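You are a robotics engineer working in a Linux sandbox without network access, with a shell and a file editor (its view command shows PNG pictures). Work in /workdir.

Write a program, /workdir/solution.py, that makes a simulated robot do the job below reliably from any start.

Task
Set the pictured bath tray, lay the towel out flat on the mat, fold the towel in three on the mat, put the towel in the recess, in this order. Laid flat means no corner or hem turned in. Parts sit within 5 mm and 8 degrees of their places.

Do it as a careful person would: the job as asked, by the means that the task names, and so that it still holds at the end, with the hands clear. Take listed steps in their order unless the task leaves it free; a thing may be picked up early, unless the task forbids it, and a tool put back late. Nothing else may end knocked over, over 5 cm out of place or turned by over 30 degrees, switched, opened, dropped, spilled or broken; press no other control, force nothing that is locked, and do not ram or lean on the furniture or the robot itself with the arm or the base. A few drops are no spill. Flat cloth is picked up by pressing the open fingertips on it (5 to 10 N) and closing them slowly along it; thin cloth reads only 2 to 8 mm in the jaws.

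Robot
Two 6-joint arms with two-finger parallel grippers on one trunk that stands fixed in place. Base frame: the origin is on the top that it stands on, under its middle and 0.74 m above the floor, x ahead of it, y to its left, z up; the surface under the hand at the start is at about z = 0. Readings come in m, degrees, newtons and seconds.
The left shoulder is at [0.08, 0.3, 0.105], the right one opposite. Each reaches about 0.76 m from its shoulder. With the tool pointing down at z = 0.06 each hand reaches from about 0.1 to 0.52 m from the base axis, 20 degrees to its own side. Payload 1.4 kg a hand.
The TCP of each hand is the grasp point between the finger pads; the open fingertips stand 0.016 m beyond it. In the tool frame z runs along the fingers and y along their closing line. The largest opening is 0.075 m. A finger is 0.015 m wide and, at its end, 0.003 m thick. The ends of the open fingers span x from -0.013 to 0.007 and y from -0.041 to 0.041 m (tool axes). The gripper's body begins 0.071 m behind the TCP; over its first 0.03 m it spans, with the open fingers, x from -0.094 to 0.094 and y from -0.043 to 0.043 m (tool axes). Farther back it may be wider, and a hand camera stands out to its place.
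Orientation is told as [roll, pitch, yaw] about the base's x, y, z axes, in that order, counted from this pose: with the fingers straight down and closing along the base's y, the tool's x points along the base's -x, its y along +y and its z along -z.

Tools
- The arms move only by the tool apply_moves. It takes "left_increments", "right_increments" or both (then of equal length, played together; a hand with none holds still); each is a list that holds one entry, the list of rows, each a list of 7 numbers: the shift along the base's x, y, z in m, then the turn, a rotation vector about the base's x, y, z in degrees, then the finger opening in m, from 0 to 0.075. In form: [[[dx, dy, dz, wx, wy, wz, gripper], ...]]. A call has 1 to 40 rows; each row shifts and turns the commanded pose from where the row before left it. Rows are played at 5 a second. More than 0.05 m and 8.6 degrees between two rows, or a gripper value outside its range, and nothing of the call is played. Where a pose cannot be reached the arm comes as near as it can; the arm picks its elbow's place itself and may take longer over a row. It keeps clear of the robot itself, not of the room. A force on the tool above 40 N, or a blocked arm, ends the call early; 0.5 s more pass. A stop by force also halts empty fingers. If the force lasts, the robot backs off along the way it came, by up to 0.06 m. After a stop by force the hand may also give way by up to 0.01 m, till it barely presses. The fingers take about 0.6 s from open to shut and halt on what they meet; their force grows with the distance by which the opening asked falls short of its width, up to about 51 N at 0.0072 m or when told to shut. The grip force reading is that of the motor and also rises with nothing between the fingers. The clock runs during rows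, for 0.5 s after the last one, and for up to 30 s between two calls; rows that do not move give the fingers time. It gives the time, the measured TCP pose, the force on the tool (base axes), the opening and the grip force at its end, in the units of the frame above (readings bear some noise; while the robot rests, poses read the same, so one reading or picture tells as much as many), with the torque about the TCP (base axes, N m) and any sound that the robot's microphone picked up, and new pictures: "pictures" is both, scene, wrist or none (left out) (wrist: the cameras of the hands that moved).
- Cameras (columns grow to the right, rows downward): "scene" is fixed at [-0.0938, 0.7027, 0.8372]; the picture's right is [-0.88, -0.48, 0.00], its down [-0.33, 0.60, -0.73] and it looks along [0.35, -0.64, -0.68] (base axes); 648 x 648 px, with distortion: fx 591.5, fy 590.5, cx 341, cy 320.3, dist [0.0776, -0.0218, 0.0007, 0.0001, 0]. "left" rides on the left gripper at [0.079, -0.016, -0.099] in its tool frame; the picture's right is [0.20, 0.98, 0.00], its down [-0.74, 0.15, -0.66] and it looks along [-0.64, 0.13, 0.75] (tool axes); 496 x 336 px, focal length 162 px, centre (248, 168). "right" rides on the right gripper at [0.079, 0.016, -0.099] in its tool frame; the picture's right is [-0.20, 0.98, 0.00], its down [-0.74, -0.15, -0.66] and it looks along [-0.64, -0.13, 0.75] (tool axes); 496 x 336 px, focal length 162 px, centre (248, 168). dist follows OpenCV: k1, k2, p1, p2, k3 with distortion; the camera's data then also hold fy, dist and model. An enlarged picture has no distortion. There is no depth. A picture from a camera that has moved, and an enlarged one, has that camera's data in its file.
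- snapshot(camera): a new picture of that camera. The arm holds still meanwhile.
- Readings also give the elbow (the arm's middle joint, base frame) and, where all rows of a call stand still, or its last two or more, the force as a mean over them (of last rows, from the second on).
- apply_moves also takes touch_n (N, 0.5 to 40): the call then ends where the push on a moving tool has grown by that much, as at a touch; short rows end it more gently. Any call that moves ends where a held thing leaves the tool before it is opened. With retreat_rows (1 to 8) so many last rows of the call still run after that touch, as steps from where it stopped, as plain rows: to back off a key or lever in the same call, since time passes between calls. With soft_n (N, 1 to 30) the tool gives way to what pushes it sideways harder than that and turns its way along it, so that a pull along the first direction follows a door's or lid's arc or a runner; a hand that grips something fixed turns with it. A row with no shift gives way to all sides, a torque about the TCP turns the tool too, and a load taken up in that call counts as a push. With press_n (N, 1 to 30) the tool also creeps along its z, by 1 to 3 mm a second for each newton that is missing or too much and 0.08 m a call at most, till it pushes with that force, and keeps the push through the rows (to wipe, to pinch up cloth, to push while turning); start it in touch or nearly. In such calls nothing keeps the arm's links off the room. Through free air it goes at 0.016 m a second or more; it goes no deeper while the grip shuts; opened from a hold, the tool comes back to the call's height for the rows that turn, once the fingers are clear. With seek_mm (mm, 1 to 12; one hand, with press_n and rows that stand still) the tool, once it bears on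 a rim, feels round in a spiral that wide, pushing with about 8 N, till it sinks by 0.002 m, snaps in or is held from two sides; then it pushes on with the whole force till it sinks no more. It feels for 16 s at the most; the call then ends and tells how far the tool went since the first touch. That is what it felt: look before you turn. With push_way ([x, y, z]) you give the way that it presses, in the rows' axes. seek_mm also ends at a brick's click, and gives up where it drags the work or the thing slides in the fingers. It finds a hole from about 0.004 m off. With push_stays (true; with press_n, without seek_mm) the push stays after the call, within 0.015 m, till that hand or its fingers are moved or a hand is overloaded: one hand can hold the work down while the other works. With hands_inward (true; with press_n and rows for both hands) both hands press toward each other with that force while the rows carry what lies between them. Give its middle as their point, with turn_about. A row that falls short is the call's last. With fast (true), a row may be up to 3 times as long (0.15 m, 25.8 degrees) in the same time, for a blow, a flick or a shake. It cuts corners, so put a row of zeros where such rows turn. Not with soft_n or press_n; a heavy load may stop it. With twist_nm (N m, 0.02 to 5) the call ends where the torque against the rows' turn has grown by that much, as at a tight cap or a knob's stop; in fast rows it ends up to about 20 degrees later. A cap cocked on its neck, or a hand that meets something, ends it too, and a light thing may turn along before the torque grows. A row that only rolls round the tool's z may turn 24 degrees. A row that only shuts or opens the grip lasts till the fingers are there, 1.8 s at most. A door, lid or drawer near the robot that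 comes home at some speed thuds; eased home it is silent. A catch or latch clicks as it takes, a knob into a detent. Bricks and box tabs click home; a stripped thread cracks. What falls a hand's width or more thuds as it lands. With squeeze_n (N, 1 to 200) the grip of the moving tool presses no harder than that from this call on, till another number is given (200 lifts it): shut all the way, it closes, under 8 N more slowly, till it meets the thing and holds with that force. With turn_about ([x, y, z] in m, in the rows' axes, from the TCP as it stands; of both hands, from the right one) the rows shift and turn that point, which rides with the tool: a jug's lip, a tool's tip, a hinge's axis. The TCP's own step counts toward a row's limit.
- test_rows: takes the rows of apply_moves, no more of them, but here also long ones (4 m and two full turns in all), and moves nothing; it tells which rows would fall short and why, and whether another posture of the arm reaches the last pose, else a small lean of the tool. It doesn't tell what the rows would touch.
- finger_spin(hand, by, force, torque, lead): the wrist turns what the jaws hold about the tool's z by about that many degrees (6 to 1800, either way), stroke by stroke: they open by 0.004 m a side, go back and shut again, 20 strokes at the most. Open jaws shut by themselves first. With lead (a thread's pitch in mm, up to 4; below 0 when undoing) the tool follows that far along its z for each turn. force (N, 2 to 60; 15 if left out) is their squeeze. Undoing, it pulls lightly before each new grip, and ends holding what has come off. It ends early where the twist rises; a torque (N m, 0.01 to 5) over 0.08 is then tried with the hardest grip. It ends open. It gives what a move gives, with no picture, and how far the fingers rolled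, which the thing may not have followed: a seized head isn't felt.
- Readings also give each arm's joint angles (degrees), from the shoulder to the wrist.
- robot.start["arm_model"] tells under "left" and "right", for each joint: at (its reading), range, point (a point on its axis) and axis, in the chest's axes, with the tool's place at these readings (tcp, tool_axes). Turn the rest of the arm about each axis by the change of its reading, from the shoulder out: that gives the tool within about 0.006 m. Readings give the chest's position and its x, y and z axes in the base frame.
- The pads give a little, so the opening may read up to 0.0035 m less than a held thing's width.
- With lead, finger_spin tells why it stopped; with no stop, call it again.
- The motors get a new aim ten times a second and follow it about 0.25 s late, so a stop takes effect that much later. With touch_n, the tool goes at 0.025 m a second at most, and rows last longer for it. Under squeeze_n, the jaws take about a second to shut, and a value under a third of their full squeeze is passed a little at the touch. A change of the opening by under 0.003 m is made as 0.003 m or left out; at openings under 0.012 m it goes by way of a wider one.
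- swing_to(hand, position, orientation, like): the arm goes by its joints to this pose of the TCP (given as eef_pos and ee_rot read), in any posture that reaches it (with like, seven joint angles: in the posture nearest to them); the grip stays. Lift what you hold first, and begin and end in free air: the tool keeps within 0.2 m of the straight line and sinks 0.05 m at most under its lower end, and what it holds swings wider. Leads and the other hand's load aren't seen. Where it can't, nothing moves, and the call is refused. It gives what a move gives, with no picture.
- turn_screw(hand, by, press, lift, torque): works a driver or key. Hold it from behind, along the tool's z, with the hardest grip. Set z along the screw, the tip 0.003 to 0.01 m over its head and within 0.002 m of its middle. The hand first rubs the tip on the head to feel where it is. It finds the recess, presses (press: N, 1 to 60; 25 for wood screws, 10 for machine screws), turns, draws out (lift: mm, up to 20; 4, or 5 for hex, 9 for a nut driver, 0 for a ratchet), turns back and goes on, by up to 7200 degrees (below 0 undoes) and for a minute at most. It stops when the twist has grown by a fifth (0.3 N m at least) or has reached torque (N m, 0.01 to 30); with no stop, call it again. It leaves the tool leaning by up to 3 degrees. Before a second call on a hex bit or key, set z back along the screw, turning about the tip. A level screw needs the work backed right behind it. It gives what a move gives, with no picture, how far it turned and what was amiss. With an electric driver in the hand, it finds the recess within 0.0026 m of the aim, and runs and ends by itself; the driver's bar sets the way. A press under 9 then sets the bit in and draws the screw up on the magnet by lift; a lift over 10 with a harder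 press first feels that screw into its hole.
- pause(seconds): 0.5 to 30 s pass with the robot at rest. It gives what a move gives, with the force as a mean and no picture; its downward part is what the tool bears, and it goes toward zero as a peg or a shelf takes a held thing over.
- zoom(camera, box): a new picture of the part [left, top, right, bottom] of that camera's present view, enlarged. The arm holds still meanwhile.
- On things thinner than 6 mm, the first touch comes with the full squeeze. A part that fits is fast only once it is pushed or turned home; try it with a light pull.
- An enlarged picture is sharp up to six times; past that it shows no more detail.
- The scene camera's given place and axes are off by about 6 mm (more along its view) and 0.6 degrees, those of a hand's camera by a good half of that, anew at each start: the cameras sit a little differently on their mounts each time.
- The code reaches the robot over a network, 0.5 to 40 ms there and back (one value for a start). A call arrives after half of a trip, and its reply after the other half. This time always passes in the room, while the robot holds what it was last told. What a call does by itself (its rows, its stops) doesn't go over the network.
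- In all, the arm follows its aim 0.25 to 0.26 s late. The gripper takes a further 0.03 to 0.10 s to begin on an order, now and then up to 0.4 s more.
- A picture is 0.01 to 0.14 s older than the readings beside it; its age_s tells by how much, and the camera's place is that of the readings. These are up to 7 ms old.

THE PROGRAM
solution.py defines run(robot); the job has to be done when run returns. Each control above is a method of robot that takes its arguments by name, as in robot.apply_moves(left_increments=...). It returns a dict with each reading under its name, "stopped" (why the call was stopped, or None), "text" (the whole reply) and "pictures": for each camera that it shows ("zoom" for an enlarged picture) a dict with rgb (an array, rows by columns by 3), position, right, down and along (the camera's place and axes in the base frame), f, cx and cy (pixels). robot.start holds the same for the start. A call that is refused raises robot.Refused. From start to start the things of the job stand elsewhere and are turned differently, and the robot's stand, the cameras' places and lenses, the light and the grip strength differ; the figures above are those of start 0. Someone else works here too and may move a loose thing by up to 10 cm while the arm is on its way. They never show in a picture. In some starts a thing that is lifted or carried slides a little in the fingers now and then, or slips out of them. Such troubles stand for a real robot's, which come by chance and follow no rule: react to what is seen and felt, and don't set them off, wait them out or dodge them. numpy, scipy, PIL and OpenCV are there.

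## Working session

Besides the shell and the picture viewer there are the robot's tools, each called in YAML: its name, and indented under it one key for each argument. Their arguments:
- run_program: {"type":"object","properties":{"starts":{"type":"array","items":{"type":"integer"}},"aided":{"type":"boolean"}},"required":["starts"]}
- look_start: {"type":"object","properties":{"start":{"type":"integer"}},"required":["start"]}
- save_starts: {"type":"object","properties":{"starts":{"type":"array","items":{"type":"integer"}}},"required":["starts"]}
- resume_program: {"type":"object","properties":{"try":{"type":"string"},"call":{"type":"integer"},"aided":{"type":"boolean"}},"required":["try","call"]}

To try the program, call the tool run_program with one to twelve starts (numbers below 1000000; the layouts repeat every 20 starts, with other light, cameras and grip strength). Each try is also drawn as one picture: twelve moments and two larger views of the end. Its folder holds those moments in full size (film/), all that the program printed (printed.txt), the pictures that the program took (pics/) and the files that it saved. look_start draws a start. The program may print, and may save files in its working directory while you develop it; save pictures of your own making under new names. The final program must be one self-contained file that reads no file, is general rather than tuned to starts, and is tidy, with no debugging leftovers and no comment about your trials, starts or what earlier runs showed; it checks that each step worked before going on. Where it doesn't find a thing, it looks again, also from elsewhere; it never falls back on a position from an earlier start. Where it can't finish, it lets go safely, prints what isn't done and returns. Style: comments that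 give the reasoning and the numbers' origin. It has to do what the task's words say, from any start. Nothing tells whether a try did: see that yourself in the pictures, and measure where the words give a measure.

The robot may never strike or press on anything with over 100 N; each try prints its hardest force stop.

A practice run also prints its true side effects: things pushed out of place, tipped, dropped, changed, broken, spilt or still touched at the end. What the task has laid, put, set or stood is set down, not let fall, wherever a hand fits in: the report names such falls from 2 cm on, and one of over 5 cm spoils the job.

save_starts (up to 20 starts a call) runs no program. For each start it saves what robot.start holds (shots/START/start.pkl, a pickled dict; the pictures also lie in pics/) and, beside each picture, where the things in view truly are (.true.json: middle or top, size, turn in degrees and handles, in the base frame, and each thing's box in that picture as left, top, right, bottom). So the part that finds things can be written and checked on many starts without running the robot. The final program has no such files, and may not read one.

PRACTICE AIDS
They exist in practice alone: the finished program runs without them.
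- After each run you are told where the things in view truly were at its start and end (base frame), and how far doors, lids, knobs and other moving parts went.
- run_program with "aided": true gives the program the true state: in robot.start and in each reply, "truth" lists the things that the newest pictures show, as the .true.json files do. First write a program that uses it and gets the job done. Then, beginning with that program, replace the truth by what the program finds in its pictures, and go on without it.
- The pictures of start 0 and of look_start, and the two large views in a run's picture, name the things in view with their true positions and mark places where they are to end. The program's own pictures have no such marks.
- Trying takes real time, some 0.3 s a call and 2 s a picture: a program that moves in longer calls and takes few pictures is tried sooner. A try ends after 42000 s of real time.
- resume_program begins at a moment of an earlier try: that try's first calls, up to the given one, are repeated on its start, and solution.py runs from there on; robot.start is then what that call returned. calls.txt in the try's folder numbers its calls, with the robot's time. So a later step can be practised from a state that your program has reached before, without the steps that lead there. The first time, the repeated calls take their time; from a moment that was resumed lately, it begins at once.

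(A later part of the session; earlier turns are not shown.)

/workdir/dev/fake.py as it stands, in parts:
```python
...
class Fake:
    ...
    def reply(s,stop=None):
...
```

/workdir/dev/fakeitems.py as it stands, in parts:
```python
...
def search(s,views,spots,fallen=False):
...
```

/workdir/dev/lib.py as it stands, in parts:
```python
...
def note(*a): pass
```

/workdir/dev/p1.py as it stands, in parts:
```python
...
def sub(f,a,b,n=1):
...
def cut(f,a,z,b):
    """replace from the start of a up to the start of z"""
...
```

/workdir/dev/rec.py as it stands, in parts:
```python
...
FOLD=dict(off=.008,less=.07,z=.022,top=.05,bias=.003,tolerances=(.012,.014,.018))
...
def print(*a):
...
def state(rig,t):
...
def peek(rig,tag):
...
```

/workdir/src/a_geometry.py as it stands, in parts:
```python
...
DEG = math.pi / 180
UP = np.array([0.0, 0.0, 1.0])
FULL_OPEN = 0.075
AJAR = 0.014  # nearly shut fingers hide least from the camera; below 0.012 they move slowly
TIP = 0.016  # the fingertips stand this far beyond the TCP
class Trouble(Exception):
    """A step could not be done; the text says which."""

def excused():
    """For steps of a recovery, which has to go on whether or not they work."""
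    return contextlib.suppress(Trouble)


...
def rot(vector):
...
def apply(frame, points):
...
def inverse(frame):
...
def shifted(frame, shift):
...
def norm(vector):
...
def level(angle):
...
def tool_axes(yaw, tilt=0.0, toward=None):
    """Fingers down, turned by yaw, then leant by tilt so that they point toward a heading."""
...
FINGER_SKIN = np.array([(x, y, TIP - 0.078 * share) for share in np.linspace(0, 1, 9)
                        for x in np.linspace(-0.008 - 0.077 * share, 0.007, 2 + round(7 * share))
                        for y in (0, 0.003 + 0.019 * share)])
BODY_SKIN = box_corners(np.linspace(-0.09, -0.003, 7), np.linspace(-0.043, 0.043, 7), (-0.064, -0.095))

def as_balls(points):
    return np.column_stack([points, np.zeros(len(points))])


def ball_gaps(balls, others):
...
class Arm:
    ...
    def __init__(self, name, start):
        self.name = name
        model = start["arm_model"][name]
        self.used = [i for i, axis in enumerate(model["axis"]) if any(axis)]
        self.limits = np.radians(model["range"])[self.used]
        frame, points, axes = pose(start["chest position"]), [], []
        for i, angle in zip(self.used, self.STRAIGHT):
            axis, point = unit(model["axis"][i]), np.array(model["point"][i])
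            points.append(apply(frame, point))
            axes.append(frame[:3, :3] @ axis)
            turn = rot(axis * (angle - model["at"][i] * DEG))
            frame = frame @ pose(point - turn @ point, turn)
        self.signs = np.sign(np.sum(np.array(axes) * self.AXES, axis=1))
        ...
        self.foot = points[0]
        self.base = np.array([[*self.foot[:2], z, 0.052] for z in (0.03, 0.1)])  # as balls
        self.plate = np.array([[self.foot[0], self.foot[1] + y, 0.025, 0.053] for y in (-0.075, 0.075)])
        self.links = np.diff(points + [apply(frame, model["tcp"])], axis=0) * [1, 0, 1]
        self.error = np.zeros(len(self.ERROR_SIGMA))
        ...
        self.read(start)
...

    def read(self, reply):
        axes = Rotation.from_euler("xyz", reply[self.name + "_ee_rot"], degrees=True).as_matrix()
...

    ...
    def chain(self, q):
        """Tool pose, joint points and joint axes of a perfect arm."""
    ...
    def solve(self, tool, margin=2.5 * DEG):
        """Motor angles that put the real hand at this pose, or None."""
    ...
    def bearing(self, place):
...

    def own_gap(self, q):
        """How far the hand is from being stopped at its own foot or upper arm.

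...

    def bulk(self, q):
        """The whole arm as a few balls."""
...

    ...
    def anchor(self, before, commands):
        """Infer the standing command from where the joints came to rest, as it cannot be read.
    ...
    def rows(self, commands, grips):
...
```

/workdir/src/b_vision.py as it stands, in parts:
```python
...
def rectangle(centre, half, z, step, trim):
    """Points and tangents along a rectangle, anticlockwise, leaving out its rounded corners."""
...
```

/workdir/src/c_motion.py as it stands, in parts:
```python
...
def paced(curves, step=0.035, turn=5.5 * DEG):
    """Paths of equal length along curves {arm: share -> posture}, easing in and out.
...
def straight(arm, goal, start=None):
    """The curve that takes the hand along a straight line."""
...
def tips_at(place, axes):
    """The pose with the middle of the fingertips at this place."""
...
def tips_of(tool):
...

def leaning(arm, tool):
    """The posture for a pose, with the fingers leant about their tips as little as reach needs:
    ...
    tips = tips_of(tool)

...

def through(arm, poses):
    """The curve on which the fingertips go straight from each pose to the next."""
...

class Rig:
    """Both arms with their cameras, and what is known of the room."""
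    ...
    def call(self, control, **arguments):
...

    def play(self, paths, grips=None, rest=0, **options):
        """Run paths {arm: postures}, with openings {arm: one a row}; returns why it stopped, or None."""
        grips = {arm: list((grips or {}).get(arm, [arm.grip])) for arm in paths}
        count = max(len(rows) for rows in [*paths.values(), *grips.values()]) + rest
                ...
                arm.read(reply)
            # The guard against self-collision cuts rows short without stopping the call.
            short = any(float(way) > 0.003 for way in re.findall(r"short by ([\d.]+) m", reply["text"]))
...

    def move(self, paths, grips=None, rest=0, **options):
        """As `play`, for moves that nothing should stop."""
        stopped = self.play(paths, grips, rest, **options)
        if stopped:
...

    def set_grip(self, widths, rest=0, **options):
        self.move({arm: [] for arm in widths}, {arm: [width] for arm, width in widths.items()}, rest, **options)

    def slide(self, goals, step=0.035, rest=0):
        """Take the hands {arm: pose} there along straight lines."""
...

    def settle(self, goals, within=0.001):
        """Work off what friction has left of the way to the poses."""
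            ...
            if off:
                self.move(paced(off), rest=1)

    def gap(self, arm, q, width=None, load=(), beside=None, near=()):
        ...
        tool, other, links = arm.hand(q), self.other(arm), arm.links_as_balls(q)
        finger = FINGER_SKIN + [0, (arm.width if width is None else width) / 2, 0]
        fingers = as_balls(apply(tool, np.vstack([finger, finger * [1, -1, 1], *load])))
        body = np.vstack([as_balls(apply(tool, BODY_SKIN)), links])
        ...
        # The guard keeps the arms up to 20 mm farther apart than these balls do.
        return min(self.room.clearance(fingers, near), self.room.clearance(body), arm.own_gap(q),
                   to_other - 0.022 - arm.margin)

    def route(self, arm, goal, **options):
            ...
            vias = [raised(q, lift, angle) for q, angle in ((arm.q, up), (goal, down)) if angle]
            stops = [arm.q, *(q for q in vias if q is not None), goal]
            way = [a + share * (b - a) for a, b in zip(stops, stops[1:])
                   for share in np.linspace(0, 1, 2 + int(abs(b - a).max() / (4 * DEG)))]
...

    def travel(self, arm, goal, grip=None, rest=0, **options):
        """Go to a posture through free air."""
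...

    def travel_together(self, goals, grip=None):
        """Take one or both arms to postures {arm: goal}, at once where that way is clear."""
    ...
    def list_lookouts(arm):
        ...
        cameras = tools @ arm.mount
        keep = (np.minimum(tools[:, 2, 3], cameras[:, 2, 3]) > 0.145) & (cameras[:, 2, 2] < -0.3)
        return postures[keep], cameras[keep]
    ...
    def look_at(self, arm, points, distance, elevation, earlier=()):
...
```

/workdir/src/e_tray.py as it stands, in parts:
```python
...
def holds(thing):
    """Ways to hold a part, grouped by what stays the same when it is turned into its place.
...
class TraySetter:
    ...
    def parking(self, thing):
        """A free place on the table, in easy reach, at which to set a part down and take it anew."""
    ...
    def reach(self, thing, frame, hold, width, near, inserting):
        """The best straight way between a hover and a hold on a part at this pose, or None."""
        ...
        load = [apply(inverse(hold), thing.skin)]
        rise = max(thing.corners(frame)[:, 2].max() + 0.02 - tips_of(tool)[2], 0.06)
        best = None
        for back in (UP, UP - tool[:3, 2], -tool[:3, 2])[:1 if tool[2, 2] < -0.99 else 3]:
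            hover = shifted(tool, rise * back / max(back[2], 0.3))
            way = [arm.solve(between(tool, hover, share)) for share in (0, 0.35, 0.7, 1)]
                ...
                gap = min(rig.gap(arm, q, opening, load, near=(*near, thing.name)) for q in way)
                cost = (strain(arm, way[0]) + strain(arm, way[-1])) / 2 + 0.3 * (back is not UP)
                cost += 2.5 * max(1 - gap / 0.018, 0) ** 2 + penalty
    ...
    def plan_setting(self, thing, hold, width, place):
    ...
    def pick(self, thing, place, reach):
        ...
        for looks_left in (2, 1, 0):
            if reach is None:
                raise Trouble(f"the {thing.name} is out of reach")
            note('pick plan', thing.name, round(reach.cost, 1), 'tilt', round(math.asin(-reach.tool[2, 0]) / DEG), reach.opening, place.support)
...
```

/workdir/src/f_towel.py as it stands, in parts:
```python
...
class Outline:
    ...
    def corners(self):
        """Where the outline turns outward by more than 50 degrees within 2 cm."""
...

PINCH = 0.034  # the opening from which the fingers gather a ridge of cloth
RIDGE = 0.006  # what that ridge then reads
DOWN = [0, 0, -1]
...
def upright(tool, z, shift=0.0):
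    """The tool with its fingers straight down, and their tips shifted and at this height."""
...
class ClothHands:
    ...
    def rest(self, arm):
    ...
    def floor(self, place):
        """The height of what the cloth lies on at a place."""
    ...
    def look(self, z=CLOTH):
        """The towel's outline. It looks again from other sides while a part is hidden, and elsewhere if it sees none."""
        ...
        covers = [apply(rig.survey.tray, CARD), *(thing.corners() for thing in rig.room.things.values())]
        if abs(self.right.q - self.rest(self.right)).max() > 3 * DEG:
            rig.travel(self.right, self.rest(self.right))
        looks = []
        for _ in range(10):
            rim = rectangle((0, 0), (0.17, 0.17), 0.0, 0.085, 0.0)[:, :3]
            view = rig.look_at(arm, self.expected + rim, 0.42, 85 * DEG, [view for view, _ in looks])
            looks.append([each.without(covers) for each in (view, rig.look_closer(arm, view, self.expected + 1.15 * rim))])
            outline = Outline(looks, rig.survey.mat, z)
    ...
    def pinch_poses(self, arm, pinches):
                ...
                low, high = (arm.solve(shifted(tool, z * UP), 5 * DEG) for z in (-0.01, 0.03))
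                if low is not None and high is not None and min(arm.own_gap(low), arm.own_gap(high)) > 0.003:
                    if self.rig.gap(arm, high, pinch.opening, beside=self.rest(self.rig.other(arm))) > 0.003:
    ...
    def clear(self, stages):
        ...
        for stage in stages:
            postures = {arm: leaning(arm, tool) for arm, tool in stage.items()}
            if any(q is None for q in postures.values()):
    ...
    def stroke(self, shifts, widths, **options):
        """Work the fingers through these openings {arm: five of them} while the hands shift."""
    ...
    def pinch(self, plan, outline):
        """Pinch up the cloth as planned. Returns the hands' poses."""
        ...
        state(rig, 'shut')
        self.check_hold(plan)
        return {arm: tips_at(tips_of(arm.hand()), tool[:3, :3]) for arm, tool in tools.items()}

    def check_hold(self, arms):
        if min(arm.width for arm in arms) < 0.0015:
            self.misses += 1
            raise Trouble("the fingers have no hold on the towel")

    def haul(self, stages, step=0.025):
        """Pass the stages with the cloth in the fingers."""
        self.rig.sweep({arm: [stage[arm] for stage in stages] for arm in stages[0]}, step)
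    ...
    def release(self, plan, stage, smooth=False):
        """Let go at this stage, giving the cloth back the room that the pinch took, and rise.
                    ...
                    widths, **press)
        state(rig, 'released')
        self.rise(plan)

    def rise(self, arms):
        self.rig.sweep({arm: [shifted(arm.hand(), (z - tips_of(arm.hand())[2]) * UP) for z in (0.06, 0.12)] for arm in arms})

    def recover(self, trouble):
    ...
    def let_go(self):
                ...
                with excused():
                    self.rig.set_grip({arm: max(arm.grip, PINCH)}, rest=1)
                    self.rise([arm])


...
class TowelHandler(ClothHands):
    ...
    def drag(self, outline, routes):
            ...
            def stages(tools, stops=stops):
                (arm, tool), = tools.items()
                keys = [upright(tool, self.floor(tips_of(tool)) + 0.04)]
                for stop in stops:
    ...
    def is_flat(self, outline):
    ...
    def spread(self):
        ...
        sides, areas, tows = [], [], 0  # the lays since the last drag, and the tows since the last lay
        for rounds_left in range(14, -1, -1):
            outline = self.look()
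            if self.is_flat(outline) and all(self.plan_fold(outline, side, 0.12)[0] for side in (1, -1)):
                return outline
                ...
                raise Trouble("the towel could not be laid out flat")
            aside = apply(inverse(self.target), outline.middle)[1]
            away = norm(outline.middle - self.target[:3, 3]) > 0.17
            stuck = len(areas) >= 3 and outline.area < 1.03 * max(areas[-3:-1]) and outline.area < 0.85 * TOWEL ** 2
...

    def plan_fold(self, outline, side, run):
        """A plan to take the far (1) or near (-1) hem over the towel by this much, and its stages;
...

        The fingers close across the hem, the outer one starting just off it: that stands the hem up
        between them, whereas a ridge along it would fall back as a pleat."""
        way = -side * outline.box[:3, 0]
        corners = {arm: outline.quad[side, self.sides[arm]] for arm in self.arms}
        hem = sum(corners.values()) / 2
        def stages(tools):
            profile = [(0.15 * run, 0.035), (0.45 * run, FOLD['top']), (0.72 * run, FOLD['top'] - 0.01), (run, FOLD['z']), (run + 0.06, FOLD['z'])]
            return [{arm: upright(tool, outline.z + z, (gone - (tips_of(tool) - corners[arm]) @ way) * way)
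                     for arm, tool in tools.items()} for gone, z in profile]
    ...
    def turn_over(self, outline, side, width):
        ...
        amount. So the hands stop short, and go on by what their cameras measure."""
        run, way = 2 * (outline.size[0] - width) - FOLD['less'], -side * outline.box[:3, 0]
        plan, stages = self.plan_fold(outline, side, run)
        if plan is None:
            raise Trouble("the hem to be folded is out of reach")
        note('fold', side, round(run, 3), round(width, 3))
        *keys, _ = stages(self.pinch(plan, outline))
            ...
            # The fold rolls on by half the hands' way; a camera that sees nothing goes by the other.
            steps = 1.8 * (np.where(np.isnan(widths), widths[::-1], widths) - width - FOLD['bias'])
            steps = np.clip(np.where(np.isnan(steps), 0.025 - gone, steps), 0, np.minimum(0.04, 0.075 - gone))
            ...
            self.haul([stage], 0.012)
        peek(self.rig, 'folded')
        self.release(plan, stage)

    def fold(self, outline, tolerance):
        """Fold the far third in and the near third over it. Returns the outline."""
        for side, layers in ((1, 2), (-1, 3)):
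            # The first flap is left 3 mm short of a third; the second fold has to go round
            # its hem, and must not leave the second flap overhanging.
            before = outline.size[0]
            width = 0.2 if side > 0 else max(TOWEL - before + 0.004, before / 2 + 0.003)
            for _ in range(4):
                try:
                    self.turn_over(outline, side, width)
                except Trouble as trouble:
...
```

View /workdir/v/s.png

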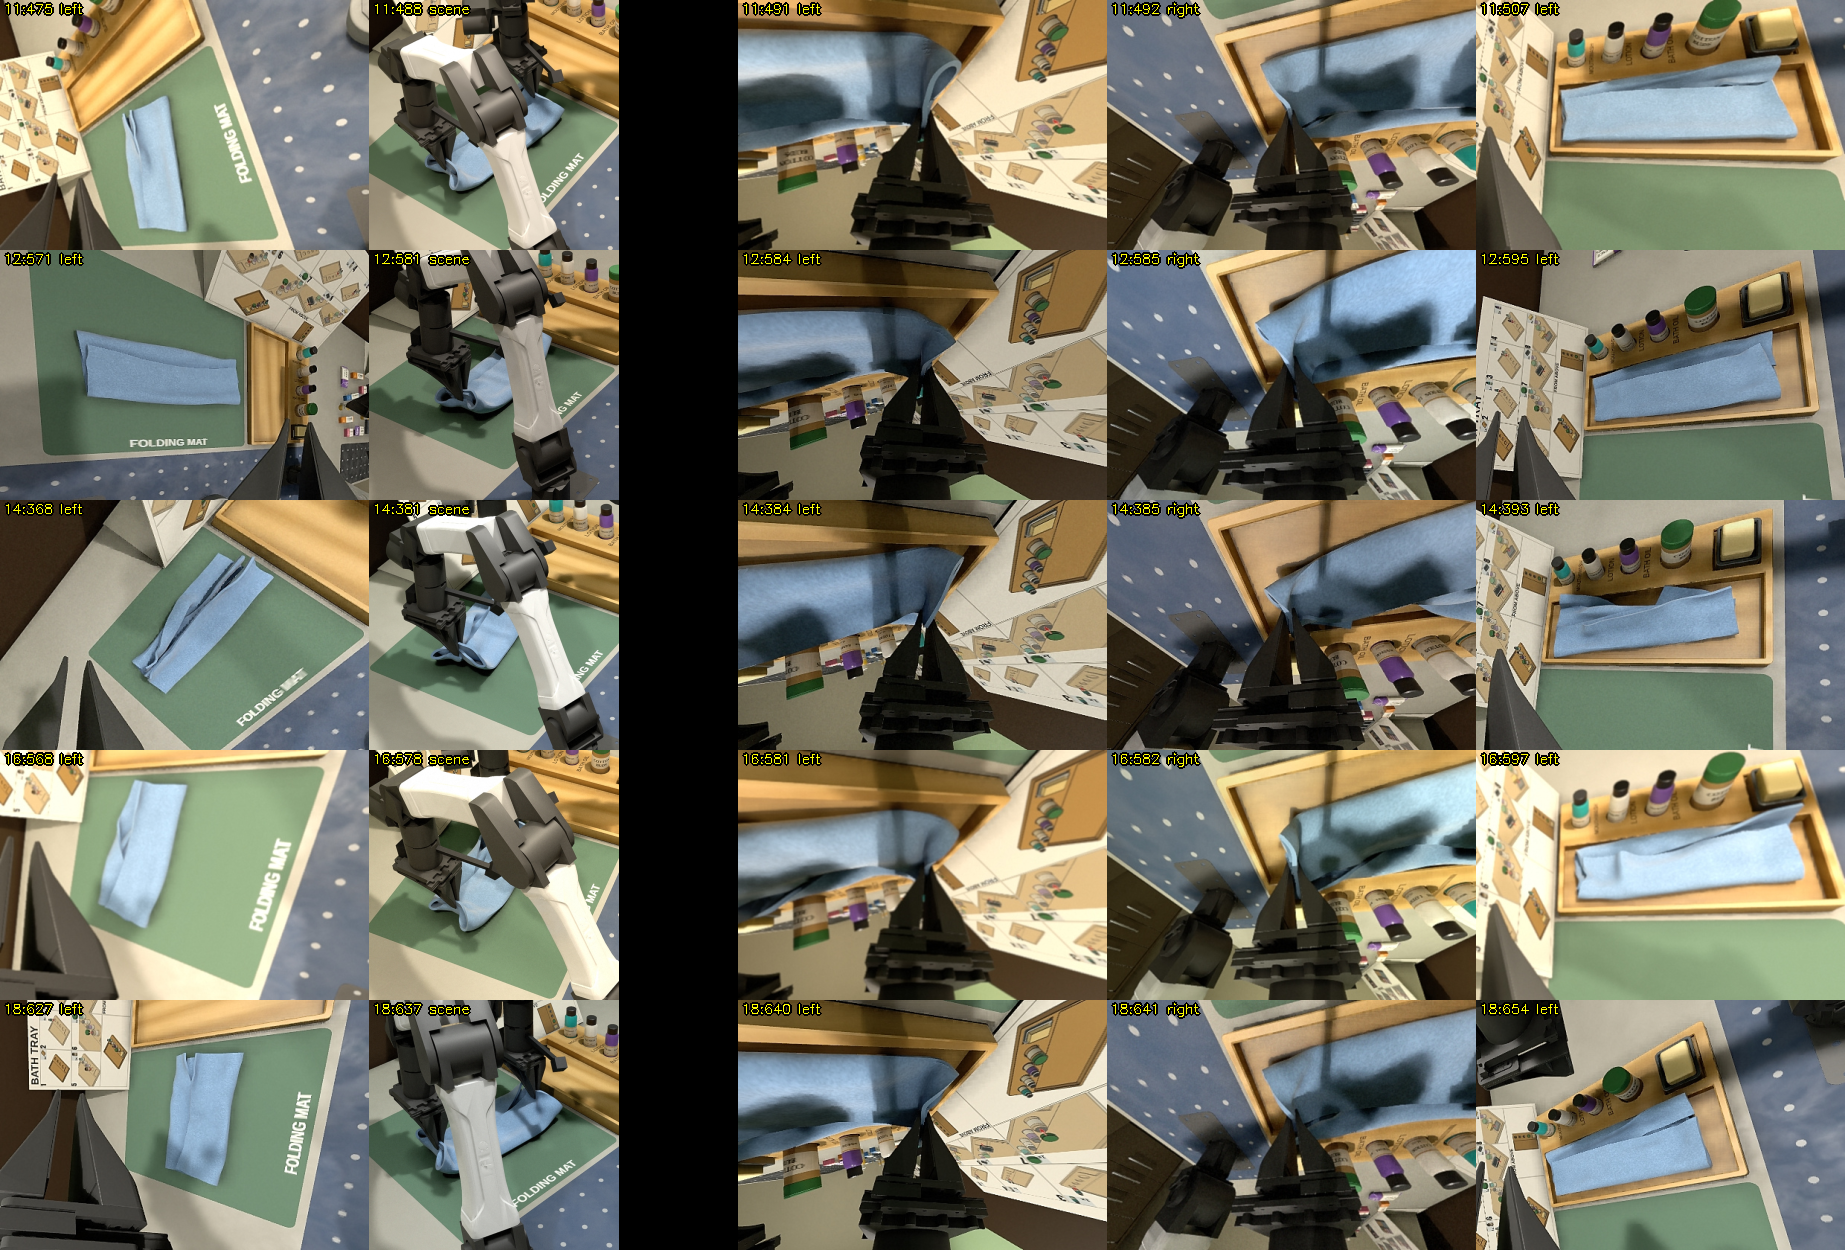

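```bash
cd /workdir/dev; python3 - <<'E'
import re
for s in range(8,20):
    L=[l[l.index(']')+2:].rstrip() for l in open(f'../runs/013_start{s}/notes.txt') if l.startswith('[') and ']' in l]
    for i,x in enumerate(L):
        if x.startswith('fold '):
            W=[];r=''
            for y in L[i+1:]:
                if y.startswith('  widths'): W.append(re.sub(r'\s+',' ',y[9:y.index('[array')]))
                if y.startswith('TOWEL'): r=re.search(r'size \[[^\]]*\]',y)[0]+y[y.index('| open'):][:22];break
            if W: print(s,x,W[0][:14],'->',W[-1],r)
E
```

```text
8 fold 1 0.119 0.2 [0.21 0.181] g -> [0.194 0.138] gone [0.013 0. ]  size [0.205 0.306]| open 0.66 top 0.036 
8 fold -1 0.129 0.105 [0.13 0.12] go -> [0.11 0.108] gone [0.051 0.023]  size [0.126 0.299]| open 0.4 top 0.051 (
8 fold 1 0.119 0.2 [0.206 0.173]  -> [0.206 0.173] gone [0. 0.]  size [0.207 0.304]| open 0.66 top 0.032 
8 fold -1 0.131 0.106 [0.118 0.108]  -> [0.107 0.106] gone [0.015 0. ]  size [0.128 0.305]| open 0.42 top 0.032 
9 fold 1 0.127 0.2 [0.214 0.136]  -> [0.204 0.145] gone [0.02 0. ]  size [0.209 0.309]| open 0.68 top 0.047 
9 fold -1 0.133 0.108 [0.136 0.123]  -> [0.108 0.045] gone [0.044 0.049]  size [0.144 0.306]| open 0.4 top 0.032 (
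9 fold 1 0.126 0.2 [0.193 0.133]  -> [0.193 0.133] gone [0. 0.]  size [0.243 0.304]| open 0.78 top 0.035 
9 fold 1 0.114 0.2 [ nan 0.149] g -> [ nan 0.149] gone [0. 0.]  size [0.25  0.308]| open 0.84 top 0.033 
10 fold 1 0.122 0.2 [0.217 0.175]  -> [0.203 0.173] gone [0.037 0. ]  size [0.21  0.299]| open 0.69 top 0.031 
10 fold -1 0.134 0.108 [0.123 0.123]  -> [0.111 0.11 ] gone [0.026 0.07 ]  size [0.124 0.307]| open 0.42 top 0.049 
10 fold 1 0.124 0.2 [0.202 0.167]  -> [0.202 0.167] gone [0. 0.]  size [0.213 0.294]| open 0.65 top 0.032 
10 fold -1 0.137 0.11 [0.121 0.081]  -> [0.115 0.081] gone [0.022 0. ]  size [0.123 0.305]| open 0.37 top 0.045 
11 fold 1 0.125 0.2 [0.205 0.178]  -> [0.205 0.178] gone [0. 0.]  size [0.21  0.304]| open 0.67 top 0.044 
11 fold -1 0.134 0.108 [0.119 0.114]  -> [0.11 0.107] gone [0.013 0.005]  size [0.122 0.303]| open 0.41 top 0.02 (
11 fold 1 0.134 0.2 [0.204 nan] go -> [0.204 nan] gone [0. 0.]  size [0.215 0.303]| open 0.7 top 0.041 (
11 fold -1 0.139 0.111 [0.126 0.107]  -> [0.113 0.106] gone [0.022 0. ]  size [0.123 0.303]| open 0.41 top 0.039 
12 fold 1 0.127 0.2 [0.215 0.171]  -> [0.205 0.148] gone [0.045 0. ]  size [0.206 0.306]| open 0.66 top 0.036 
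12 fold 1 0.126 0.2 [0.203 0.188]  -> [0.203 0.188] gone [0. 0.]  size [0.205 0.299]| open 0.7 top 0.03 (2
12 fold -1 0.129 0.106 [0.117 0.113]  -> [0.105 0.106] gone [0.016 0.015]  size [0.122 0.297]| open 0.41 top 0.027 
13 fold 1 0.126 0.2 [0.208 0.186]  -> [0.202 0.174] gone [0.019 0. ]  size [0.205 0.306]| open 0.66 top 0.041 
13 fold -1 0.129 0.105 [0.11 0.126] g -> [0.104 0.108] gone [0.003 0.046]  
14 fold 1 0.117 0.2 [0.203 0.171]  -> [0.203 0.171] gone [0. 0.]  size [0.212 0.307]| open 0.68 top 0.038 
14 fold -1 0.136 0.109 [0.107 0.127]  -> [0.096 0.102] gone [0. 0.027]  size [0.116 0.3  ]| open 0.38 top 0.053 
15 fold 1 0.124 0.2 [0.2 0.146] go -> [0.2 0.146] gone [0. 0.]  size [0.211 0.3  ]| open 0.72 top 0.034 
15 fold -1 0.135 0.109 [0.121 0.128]  -> [0.113 nan] gone [0.06 0.064]  size [0.125 0.302]| open 0.44 top 0.05 (
15 fold 1 0.132 0.2 [0.182 0.13 ]  -> [0.182 0.13 ] gone [0. 0.]  size [0.19  0.305]| open 0.62 top 0.033 
16 fold 1 0.126 0.2 [0.192 0.171]  -> [0.192 0.171] gone [0. 0.]  size [0.261 0.303]| open 0.79 top 0.032 
16 fold 1 0.119 0.2 [0.212 0.14 ]  -> [0.206 0.146] gone [0.016 0. ]  size [0.221 0.304]| open 0.7 top 0.033 (
16 fold -1 0.145 0.114 [0.135 0.095]  -> [0.111 0.096] gone [0.033 0. ]  size [0.123 0.299]| open 0.38 top 0.048 
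17 fold 1 0.174 0.2 [nan nan] gone -> [ nan 0.061] gone [0.025 0.025]  size [0.274 0.648]| open 0.68 top 0.044 
17 fold 1 0.132 0.2 [0.223 0.184]  -> [0.194 0.178] gone [0.035 0. ]  size [0.289 0.307]| open 0.87 top 0.038 
18 fold 1 0.126 0.2 [0.198 0.166]  -> [0.198 0.166] gone [0. 0.]  size [0.193 0.311]| open 0.63 top 0.033 
18 fold 1 0.132 0.2 [0.186 0.171]  -> [0.186 0.171] gone [0. 0.]  size [0.183 0.303]| open 0.63 top 0.039 
18 fold 1 0.126 0.2 [0.202 0.155]  -> [0.202 0.155] gone [0. 0.]  size [0.204 0.315]| open 0.65 top 0.04 (
18 fold -1 0.128 0.105 [0.128 0.115]  -> [0.104 0.105] gone [0.036 0.013]  size [0.126 0.3  ]| open 0.43 top 0.036 
```

```bash
cd /workdir/dev; cp -r ../src src_013; cat > ed2.py <<'E'
from p1 import *
# ---- geometry
A='a_geometry.py'
sub(A,'''def excused():''','''class CutShort(Trouble):
    """The robot could not follow a move to its end, though nothing was in the way."""


def excused():''')
sub(A,'''        self.plate = np.array([[self.foot[0], self.foot[1] + y, 0.025, 0.053] for y in (-0.075, 0.075)])
''','''        self.plate = np.array([[self.foot[0], self.foot[1] + y, z, 0.035]
                               for y in np.linspace(-0.08, 0.08, 7) for z in (0.015, 0.048)])
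''')
cut(A,'''    def own_gap(self, q):''','''    def bulk(''','''    def own_gap(self, q, width):
        """How far the hand is from being stopped at its own foot or upper arm by the robot's guard.

        The guard goes by the motors' angles. These balls fit what `test_rows` tells of it to about 8 mm."""
        tool, (foot, shoulder, elbow, *_), _ = self.chain(q)
        hand = np.vstack([as_balls(apply(tool, np.vstack([fingers_skin(width), BODY_SKIN]))),
                          [*apply(tool, self.mount[:3, 3] + [0.005, 0, -0.053]), 0.016],
                          [*apply(tool, [-0.044, 0, -0.125]), 0.055]])
        own = [[*(foot + (shoulder - foot) * [1.45, 1.45, 0.9]), 0.039]]
        own += [[*(shoulder + share * (elbow - shoulder)), 0.053] for share in np.linspace(0.2, 1, 9)]
        return ball_gaps(hand, np.vstack([self.plate, own])).min() - 0.003 - self.margin

    def leeway(self, q):
        """How far the joints are from where the arm's errors would bring them to their ends.

        A nearly straight elbow magnifies these errors, so it gets much more room."""
        return min((np.minimum(q - self.limits[:, 0], self.limits[:, 1] - q) - 5 * DEG).min(), (q[2] - 42 * DEG) / 3)

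''')
sub(A,'''def as_balls(points):''','''def fingers_skin(width):
    finger = FINGER_SKIN + [0, width / 2, 0]
    return np.vstack([finger, finger * [1, -1, 1]])


def as_balls(points):''')
sub(A,'''    def read(self, reply):''','''    def read(self, reply):''')
# ---- motion
C='c_motion.py'
cut(C,'''def leaning(arm, tool):''','''def through(''','''def leaning(arm, tool, strict=False):
    """The posture for a pose, with the fingers leant about their tips as little as reach needs:
    outward when far or high, inward when close to the arm's foot.

    If no lean leaves the usual room, it gives the one that leaves most, or None when strict."""
    tips = tips_of(tool)

    @functools.cache
    def leant(angle):  # 1 degree of a joint counts as 2 mm
        q = arm.solve(tips_at(tips, rot(angle * level(arm.bearing(tips) - 90 * DEG)) @ tool[:3, :3]), 0.0)
        return (-math.inf, q) if q is None else (min(arm.own_gap(q, PINCH), 0.115 * arm.leeway(q)), q)

    angles = np.radians(sorted(range(-48, 84, 6), key=abs))
    angle = next((angle for angle in angles if leant(angle)[0] > 0), None)
    if angle is None and strict:
        return None
    if angle is None:
        angle = max(angles, key=lambda angle: leant(angle)[0])
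    for step in np.radians([3, 1.5, 0.75, 0.4, 0.2]) if angle else ():
        angle = max((angle - step, angle, angle + step), key=lambda angle: (min(leant(angle)[0], 0), -abs(angle)))
    return leant(angle)[1]


''')
sub(A,'''AJAR = 0.014''','''PINCH = 0.034  # the opening from which the fingers gather a ridge of cloth
AJAR = 0.014''')
sub('f_towel.py','''PINCH = 0.034  # the opening from which the fingers gather a ridge of cloth
RIDGE = 0.006  # what that ridge then reads''','''RIDGE = 0.006  # what a pinched ridge of cloth reads''')
cut(C,'''    def play(self, paths''','''        grips = {arm''','''    def move(self, paths, grips=None, rest=0, **options):
        """Run paths {arm: postures}, with openings {arm: one a row}, and then so many rows of rest."""
''')
cut(C,'''            # The guard against self-collision''','''    def set_grip(''','''            # A pose that the robot cannot take ends the call without counting as a stop.
            short = any(float(way) > 0.003 for way in re.findall(r"short by ([\\d.]+) m", reply["text"]))
            for arm in paths:
                arm.grip = rows[arm][-1][6]
                known = not (reply["stopped"] or short or "press_n" in options)
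                arm.anchor(before[arm], commands[arm][first:first + 41] if known else None)
                if short and re.search(arm.name + r" hand out of reach[^\\n]*would meet", reply["text"]):
                    arm.margin = min(arm.margin + 0.005, 0.015)
                if arm.q[2] < 18 * DEG:
                    self.unbend(arm)
            if reply["stopped"]:
                raise Trouble(f"a move was {reply['stopped']}")
            if short:
                note('CUT', re.findall(r"(\\w+) hand out of reach[^\\n]*?\\((row[^\\n]*?m) and", reply["text"]))
                raise CutShort("a move was cut short")

    def unbend(self, arm):
        """Rows are poses, and a nearly straight arm may answer them by bending its elbow the wrong way."""
        q = leaning(arm, arm.hand())
        if q is not None:
            tool, like = arm.chain(q)[0], np.zeros(7)
            like[arm.used] = q / DEG
            angles = Rotation.from_matrix(tool[:3, :3] @ tool_axes(0).T).as_euler("xyz", degrees=True)
            arm.read(self.call("swing_to", hand=arm.name, position=tool[:3, 3].tolist(),
                               orientation=angles.tolist(), like=like.tolist()))
            arm.command = q
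            note('UNBEND', arm.name, arm.q / DEG, q / DEG)

''')
sub(C,'''class Rig:''','''def persistent(move):
    """A move that is cut short is planned anew from where it ended, with the command then better known."""
    @functools.wraps(move)
    def repeated(*arguments, **options):
        for _ in range(2):
            with contextlib.suppress(CutShort):
                return move(*arguments, **options)
        return move(*arguments, **options)
    return repeated


class Rig:''')
cut(C,'''    def slide(self''','''    def settle(''','''    @persistent
    def slide(self, goals, step=0.035, rest=0):
        """Take the hands {arm: pose} there along straight lines."""
        self.move(paced({arm: straight(arm, goal) for arm, goal in goals.items()}, step), rest=rest)

    def sweep(self, keys, step=0.03, grips=None):
        """Take the fingertips through poses {arm: [pose, ...]}, leaning the hands as reach needs."""
        lead = next(iter(keys))
        way = np.array([tips_of(tool) for tool in (lead.hand(), *keys[lead])])

        @persistent
        def go_on(legs=np.linalg.norm(np.diff(way, axis=0), axis=1)):
            ranges = np.linalg.norm(way - tips_of(lead.hand()), axis=1)
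            passed = np.argmin(ranges[:-1] + ranges[1:] - legs)  # it is on the leg that needs no detour
            self.move(paced({arm: through(arm, [arm.hand(), *poses[passed:]]) for arm, poses in keys.items()}, step), grips)

        go_on()

''')
sub(C,'''            if off:
                self.move(paced(off), rest=1)''','''            if off:
                with contextlib.suppress(CutShort):
                    self.move(paced(off), rest=1)''')
sub(C,'''        finger = FINGER_SKIN + [0, (arm.width if width is None else width) / 2, 0]
        fingers = as_balls(apply(tool, np.vstack([finger, finger * [1, -1, 1], *load])))''','''        width = arm.width if width is None else width
        fingers = as_balls(apply(tool, np.vstack([fingers_skin(width), *load])))''')
sub(C,"arm.own_gap(q),\n","arm.own_gap(q, width),\n")
sub(C,'''            stops = [arm.q, *(q for q in vias if q is not None), goal]
''','''            # With the wrist over the foot, the least error in a pose swings the whole arm round.
            vias = [q for q in vias if q is not None and (arm.chain(q)[1][4] - arm.foot) @ level(q[0]) > 0.1]
            stops = [arm.q, *vias, goal]
''')
sub(C,'''    def travel(self''','''    @persistent
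    def travel(self''')
sub(C,'''    def travel_together(self''','''    @persistent
    def travel_together(self''')
sub(C,'''        keep = (np.minimum(tools''','''        keep = (np.minimum(tools''')
# ---- tray
E_='e_tray.py'
sub(E_,'''        rise = max(thing.corners(frame)[:, 2].max() + 0.02 - tips_of(tool)[2], 0.06)
        best = None
        for back in (UP, UP - tool[:3, 2], -tool[:3, 2])[:1 if tool[2, 2] < -0.99 else 3]:
            hover = shifted(tool, rise * back / max(back[2], 0.3))''','''        clearing = thing.corners(frame)[:, 2].max() + 0.02 - tips_of(tool)[2]
        # From 6 cm the camera sees the part well; a strained arm may not get that far back.
        ways = [(UP, 0.06, 0.0), (UP - tool[:3, 2], 0.06, 0.3), (-tool[:3, 2], 0.06, 0.3)][:1 if tool[2, 2] < -0.99 else 3]
        best = None
        for back, rise, awkward in ways + [(UP, 0.035, 0.5)] * inserting:
            hover = shifted(tool, max(clearing, rise) * back / max(back[2], 0.3))''')
sub(E_,"0.3 * (back is not UP)","awkward")
sub(E_,'''                if reach is None:
                    place = self.parking(thing)''','''                if reach is None and any(self.plan_setting(thing, group[0], width, place)
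                                         for (_, width, _), group in holds(thing).items()):
                    place = self.parking(thing)''')
# ---- towel
F='f_towel.py'
sub(F,"min(arm.own_gap(low), arm.own_gap(high)) > 0.003","min(arm.own_gap(q, pinch.opening) for q in (low, high)) > 0.003")
sub(F,"postures = {arm: leaning(arm, tool) for arm, tool in stage.items()}","postures = {arm: leaning(arm, tool, strict=True) for arm, tool in stage.items()}")
sub(F,'''        self.check_hold(plan)
        return {arm: tips_at(tips_of(arm.hand()), tool[:3, :3]) for arm, tool in tools.items()}
''','''        self.check_hold(plan)
        held = {arm: tips_at(tips_of(arm.hand()), tool[:3, :3]) for arm, tool in tools.items()}
        self.unload(plan)
        state(rig, 'unloaded')
        return held

    def unload(self, arms):
        """Pressing leaves the command some 2 cm under the table; only a move that ends in free air shows how far."""
        self.rig.sweep({arm: [shifted(arm.hand(), 0.03 * UP)] for arm in arms}, 0.02)
''')
sub(F,'''        state(rig, 'released')
        self.rise(plan)''','''        state(rig, 'released')
        if smooth:
            self.unload(plan)
        self.rise(plan)''')
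sub(F,'''                    self.rig.set_grip({arm: max(arm.grip, PINCH)}, rest=1)
                    self.rise([arm])''','''                    self.rig.set_grip({arm: max(arm.grip, PINCH)}, rest=1)
                    self.unload([arm])
                    self.rise([arm])''')
sub(F,'''for z in (0.06, 0.12)] for arm in arms})''','''for z in (0.07, 0.12)] for arm in arms})''')
cut(F,'''    def plan_fold(self''','''        The fingers close across''','''    def plan_fold(self, outline, side, flap):
        """A plan to turn the far (1) or near (-1) hem over so that a flap of this width is folded in,
        and its stages; the last one only makes sure that the hands can go 5 cm farther.

''')
cut(F,'''            profile = [(0.15 * run''','''            return [{arm: upright(tool, outline.z''','''            # An arc round the fold, whose radius is a little less than the cloth that the fingers leave free.
            end = 2 * flap - FOLD['less']
            profile = [(flap - 0.058, 0.035), (flap - 0.035, 0.056), (flap - 0.003, FOLD['top']), ((flap + end) / 2 + 0.005, 0.05),
                       (end, FOLD['z']), (end + 0.05, FOLD['z'])]
''')
sub(F,"self.plan_fold(outline, side, 0.12)","self.plan_fold(outline, side, 0.095)")
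sub(F,'''        run, way = 2 * (outline.size[0] - width) - FOLD['less'], -side * outline.box[:3, 0]
        plan, stages = self.plan_fold(outline, side, run)''','''        way = -side * outline.box[:3, 0]
        plan, stages = self.plan_fold(outline, side, outline.size[0] - width)''')
sub(F,"note('fold', side, round(run, 3), round(width, 3))","note('fold', side, round(outline.size[0], 3), round(width, 3))")
sub(F,"- width - FOLD['bias'])","- width - FOLD['bias'][side < 0])")
sub(F,'''        peek(self.rig, 'folded')
        self.release(plan, stage)
''','''        peek(self.rig, 'folded')
        # The hem stands upright between the fingers. As they open, the rear one stays behind it, and then tips it over.
        low = {arm: shifted(tool, (FOLD['low'][side < 0] - FOLD['z']) * UP) for arm, tool in stage.items()}
        self.rig.sweep({arm: [tool] for arm, tool in low.items()}, 0.012)
        self.rig.settle({arm: arm.hand(leaning(arm, tool)) for arm, tool in low.items()}, 0.003)
        state(self.rig, 'down')
        self.stroke(dict.fromkeys(plan, (PINCH - RIDGE) / 2 * way), dict.fromkeys(plan, np.linspace(RIDGE, PINCH, 6)[1:]))
        if FOLD['wipe']:
            self.rig.sweep({arm: [shifted(tool, ((PINCH - RIDGE) / 2 + FOLD['wipe']) * way)] for arm, tool in low.items()}, 0.012)
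        state(self.rig, 'released')
        peek(self.rig, 'opened')
        self.rise(plan)
''')
cut(F,'''        for rounds_left in range(14, -1, -1):''','''            aside = apply(inverse(self.target), outline.middle)[1]
            away''','''        for rounds_left in range(17, -1, -1):
            outline = self.look()
            if self.is_flat(outline) and all(self.plan_fold(outline, side, 0.095)[0] for side in (1, -1)):
                return outline
            if rounds_left == 0:
                raise Trouble("the towel could not be laid out flat")
''')
sub(F,'''        if abs(self.right.q - self.rest(self.right)).max() > 3 * DEG:
            rig.travel(self.right, self.rest(self.right))
        looks = []
        for _ in range(10):
            rim = rectangle((0, 0), (0.17, 0.17), 0.0, 0.085, 0.0)[:, :3]
            view = rig.look_at(arm, self.expected + rim, 0.42, 85 * DEG, [view for view, _ in looks])
''','''        looks, rim = [], rectangle((0, 0), (0.17, 0.17), 0.0, 0.085, 0.0)[:, :3]
        for _ in range(10):
            try:
                if abs(self.right.q - self.rest(self.right)).max() > 3 * DEG:
                    rig.travel(self.right, self.rest(self.right))
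                view = rig.look_at(arm, self.expected + rim, 0.42, 85 * DEG, [view for view, _ in looks])
            except Trouble as trouble:
                self.recover(trouble)
                continue
''')
sub(F,"keys = [upright(tool, self.floor(tips_of(tool)) + 0.04)]","keys = [upright(tool, 0.1 if self.floor(tips_of(tool)) else 0.04)]")
E
python3 ed2.py; grep -n "\.play(\|own_gap\|FINGER_SKIN" ../src/*.py dev.py *.py 2>/dev/null | grep -v "^t[0-9]\|^ed" | cut -c1-150; cat dry.py | head -70
```

```text
../src/a_geometry.py:129:FINGER_SKIN = np.array([(x, y, TIP - 0.078 * share) for share in np.linspace(0, 1, 9)
../src/a_geometry.py:136:    finger = FINGER_SKIN + [0, width / 2, 0]
../src/a_geometry.py:293:    def own_gap(self, q, width):
../src/c_motion.py:128:        return (-math.inf, q) if q is None else (min(arm.own_gap(q, PINCH), 0.115 * arm.leeway(q)), q)
../src/c_motion.py:279:        return min(self.room.clearance(fingers, near), self.room.clearance(body), arm.own_gap(q, width),
../src/f_towel.py:224:                if low is not None and high is not None and min(arm.own_gap(q, pinch.opening) for q in (low, high)) > 0.003:
core0.py:89:        return s.play({h:s.jline(h,q)},**kw)
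core1.py:104:        s.play({a:a.jline(s.aim(a,q))},**kw)
core1.py:107:            if i<fine-1: s.play({a:[s.aim(a,q)]})
e1.py:11:        B.play({'right':[B.cmd['right']]*3}); print('hold',B.err('right'))
e2.py:13:    B.play({L:L.line(g-[0,0,.015])},pictures='wrist');B.say('low',L)
e2.py:14:    B.play({L:L.line(g-[0,0,.05],step=.005)},touch_n=3);B.say('touch',L)
e2.py:15:    B.play({L:[L.qc]*2},press_n=7);B.say('press',L)
e2.py:16:    B.play({L:[L.qc]*7},grips={L:np.linspace(0.03,0,7)},press_n=7,pictures='wrist');B.say('shut',L)
e2.py:18:    B.play({L:L.line(g+[0,0,.07])},pictures='wrist');B.say('lift',L)
e2.py:23:    B.play({L:path});B.say('laid',L)
e2.py:24:    B.play({L:[L.qc]*2},grips={L:[.03]});
e2.py:25:    B.play({L:L.line([.26,.0,.12])});B.goto(L,[.2,.55,.14],tool(60,5));B.say('away',L)
e4.py:18:    return rig.play(paced({arm:curve(arm,[arm.hand()]+list(p)) for arm,p in keys.items()},step),**options)
e4.py:28:    rig.play({a:[] for a in poses},rest=6,press_n=7,push_way=[0,0,-1]);state(rig,'pressed')
e4.py:29:    rig.play({a:[] for a in poses},{a:np.linspace(opening,0,6)[1:] for a in poses},press_n=7,push_way=[0,0,-1]);state(rig,'shut')
e4.py:48:    if style==1: rig.play({a:[] for a in arms},{a:np.linspace(0,opening,4)[1:] for a in arms})
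e4.py:50:        rig.play({a:[] for a in arms},rest=4,press_n=2,push_way=[0,0,-1]);rig.play({a:[] for a in arms},{a:np.linspace(0,opening,4)[1:] for a
e4.py:52:        rig.play({a:[] for a in arms},{a:[.014] for a in arms});sweep(rig,{a:[shifted(a.hand(),.035*ways[a])] for a in arms},.01)
e9.py:12:        g=[a.own_gap(q) if q is not None else -1 for q in qs[::4]];k=4*next((i for i,x in enumerate(g) if x<0),len(g)-1)
e_tray_old.py:209:            rig.play(paced({arm: straight(arm, lifted)}, 0.02))
e_tray_old.py:257:                rig.play({arm: [q for a, b in zip(stops, stops[1:]) for q in paced({arm: by_joints(a, b)}, 0.028)[arm]]}, rest=1)
e_tray_old.py:268:            rig.play(paced({arm: straight(arm, shifted(tool, -0.002 * UP))}, 0.006), rest=1)
e_tray_old.py:274:                rig.play({arm: []}, rest=3, press_n=8, seek_mm=4, push_way=[0, 0, -1])
sc2.py:6:    tool=arm.hand(q);links=arm.links_as_balls(q);f=FINGER_SKIN+[0,w/2,0]
sc3.py:4:    tool=arm.hand(q);links=arm.links_as_balls(q);f=FINGER_SKIN+[0,w/2,0]
from fake import *
import lib
# dry run: python3 dry.py layout exp.py
i=int(sys.argv[1]);G=globals();G.update({k:v for k,v in vars(lib).items() if not k.startswith('__')});G=vars(lib)
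G['KEYS']=[np.r_[start(k)['left_eef_pos'],start(k)['right_eef_pos'],start(k)['pictures']['scene']['position']] for k in range(20)]
exec(open('/workdir/dev/rec.py').read(),G)
for f in sys.argv[2:]: exec(compile(open(f).read(),f,'exec'),G)
T=truth0(i);rec=np.array(T['recess']['top'][:2])
G['find_rectangle']=lambda v,l,h,z:np.r_[rec+([0,-.049] if z else [.005,.271]),0]
Survey.locate=lambda s,v,a,q:(v.frame,True)
os.chdir('/tmp');t=time.process_time();G['run'](Fake(i));print('\n'.join(G['NOTES']));print('cpu',time.process_time()-t)
```

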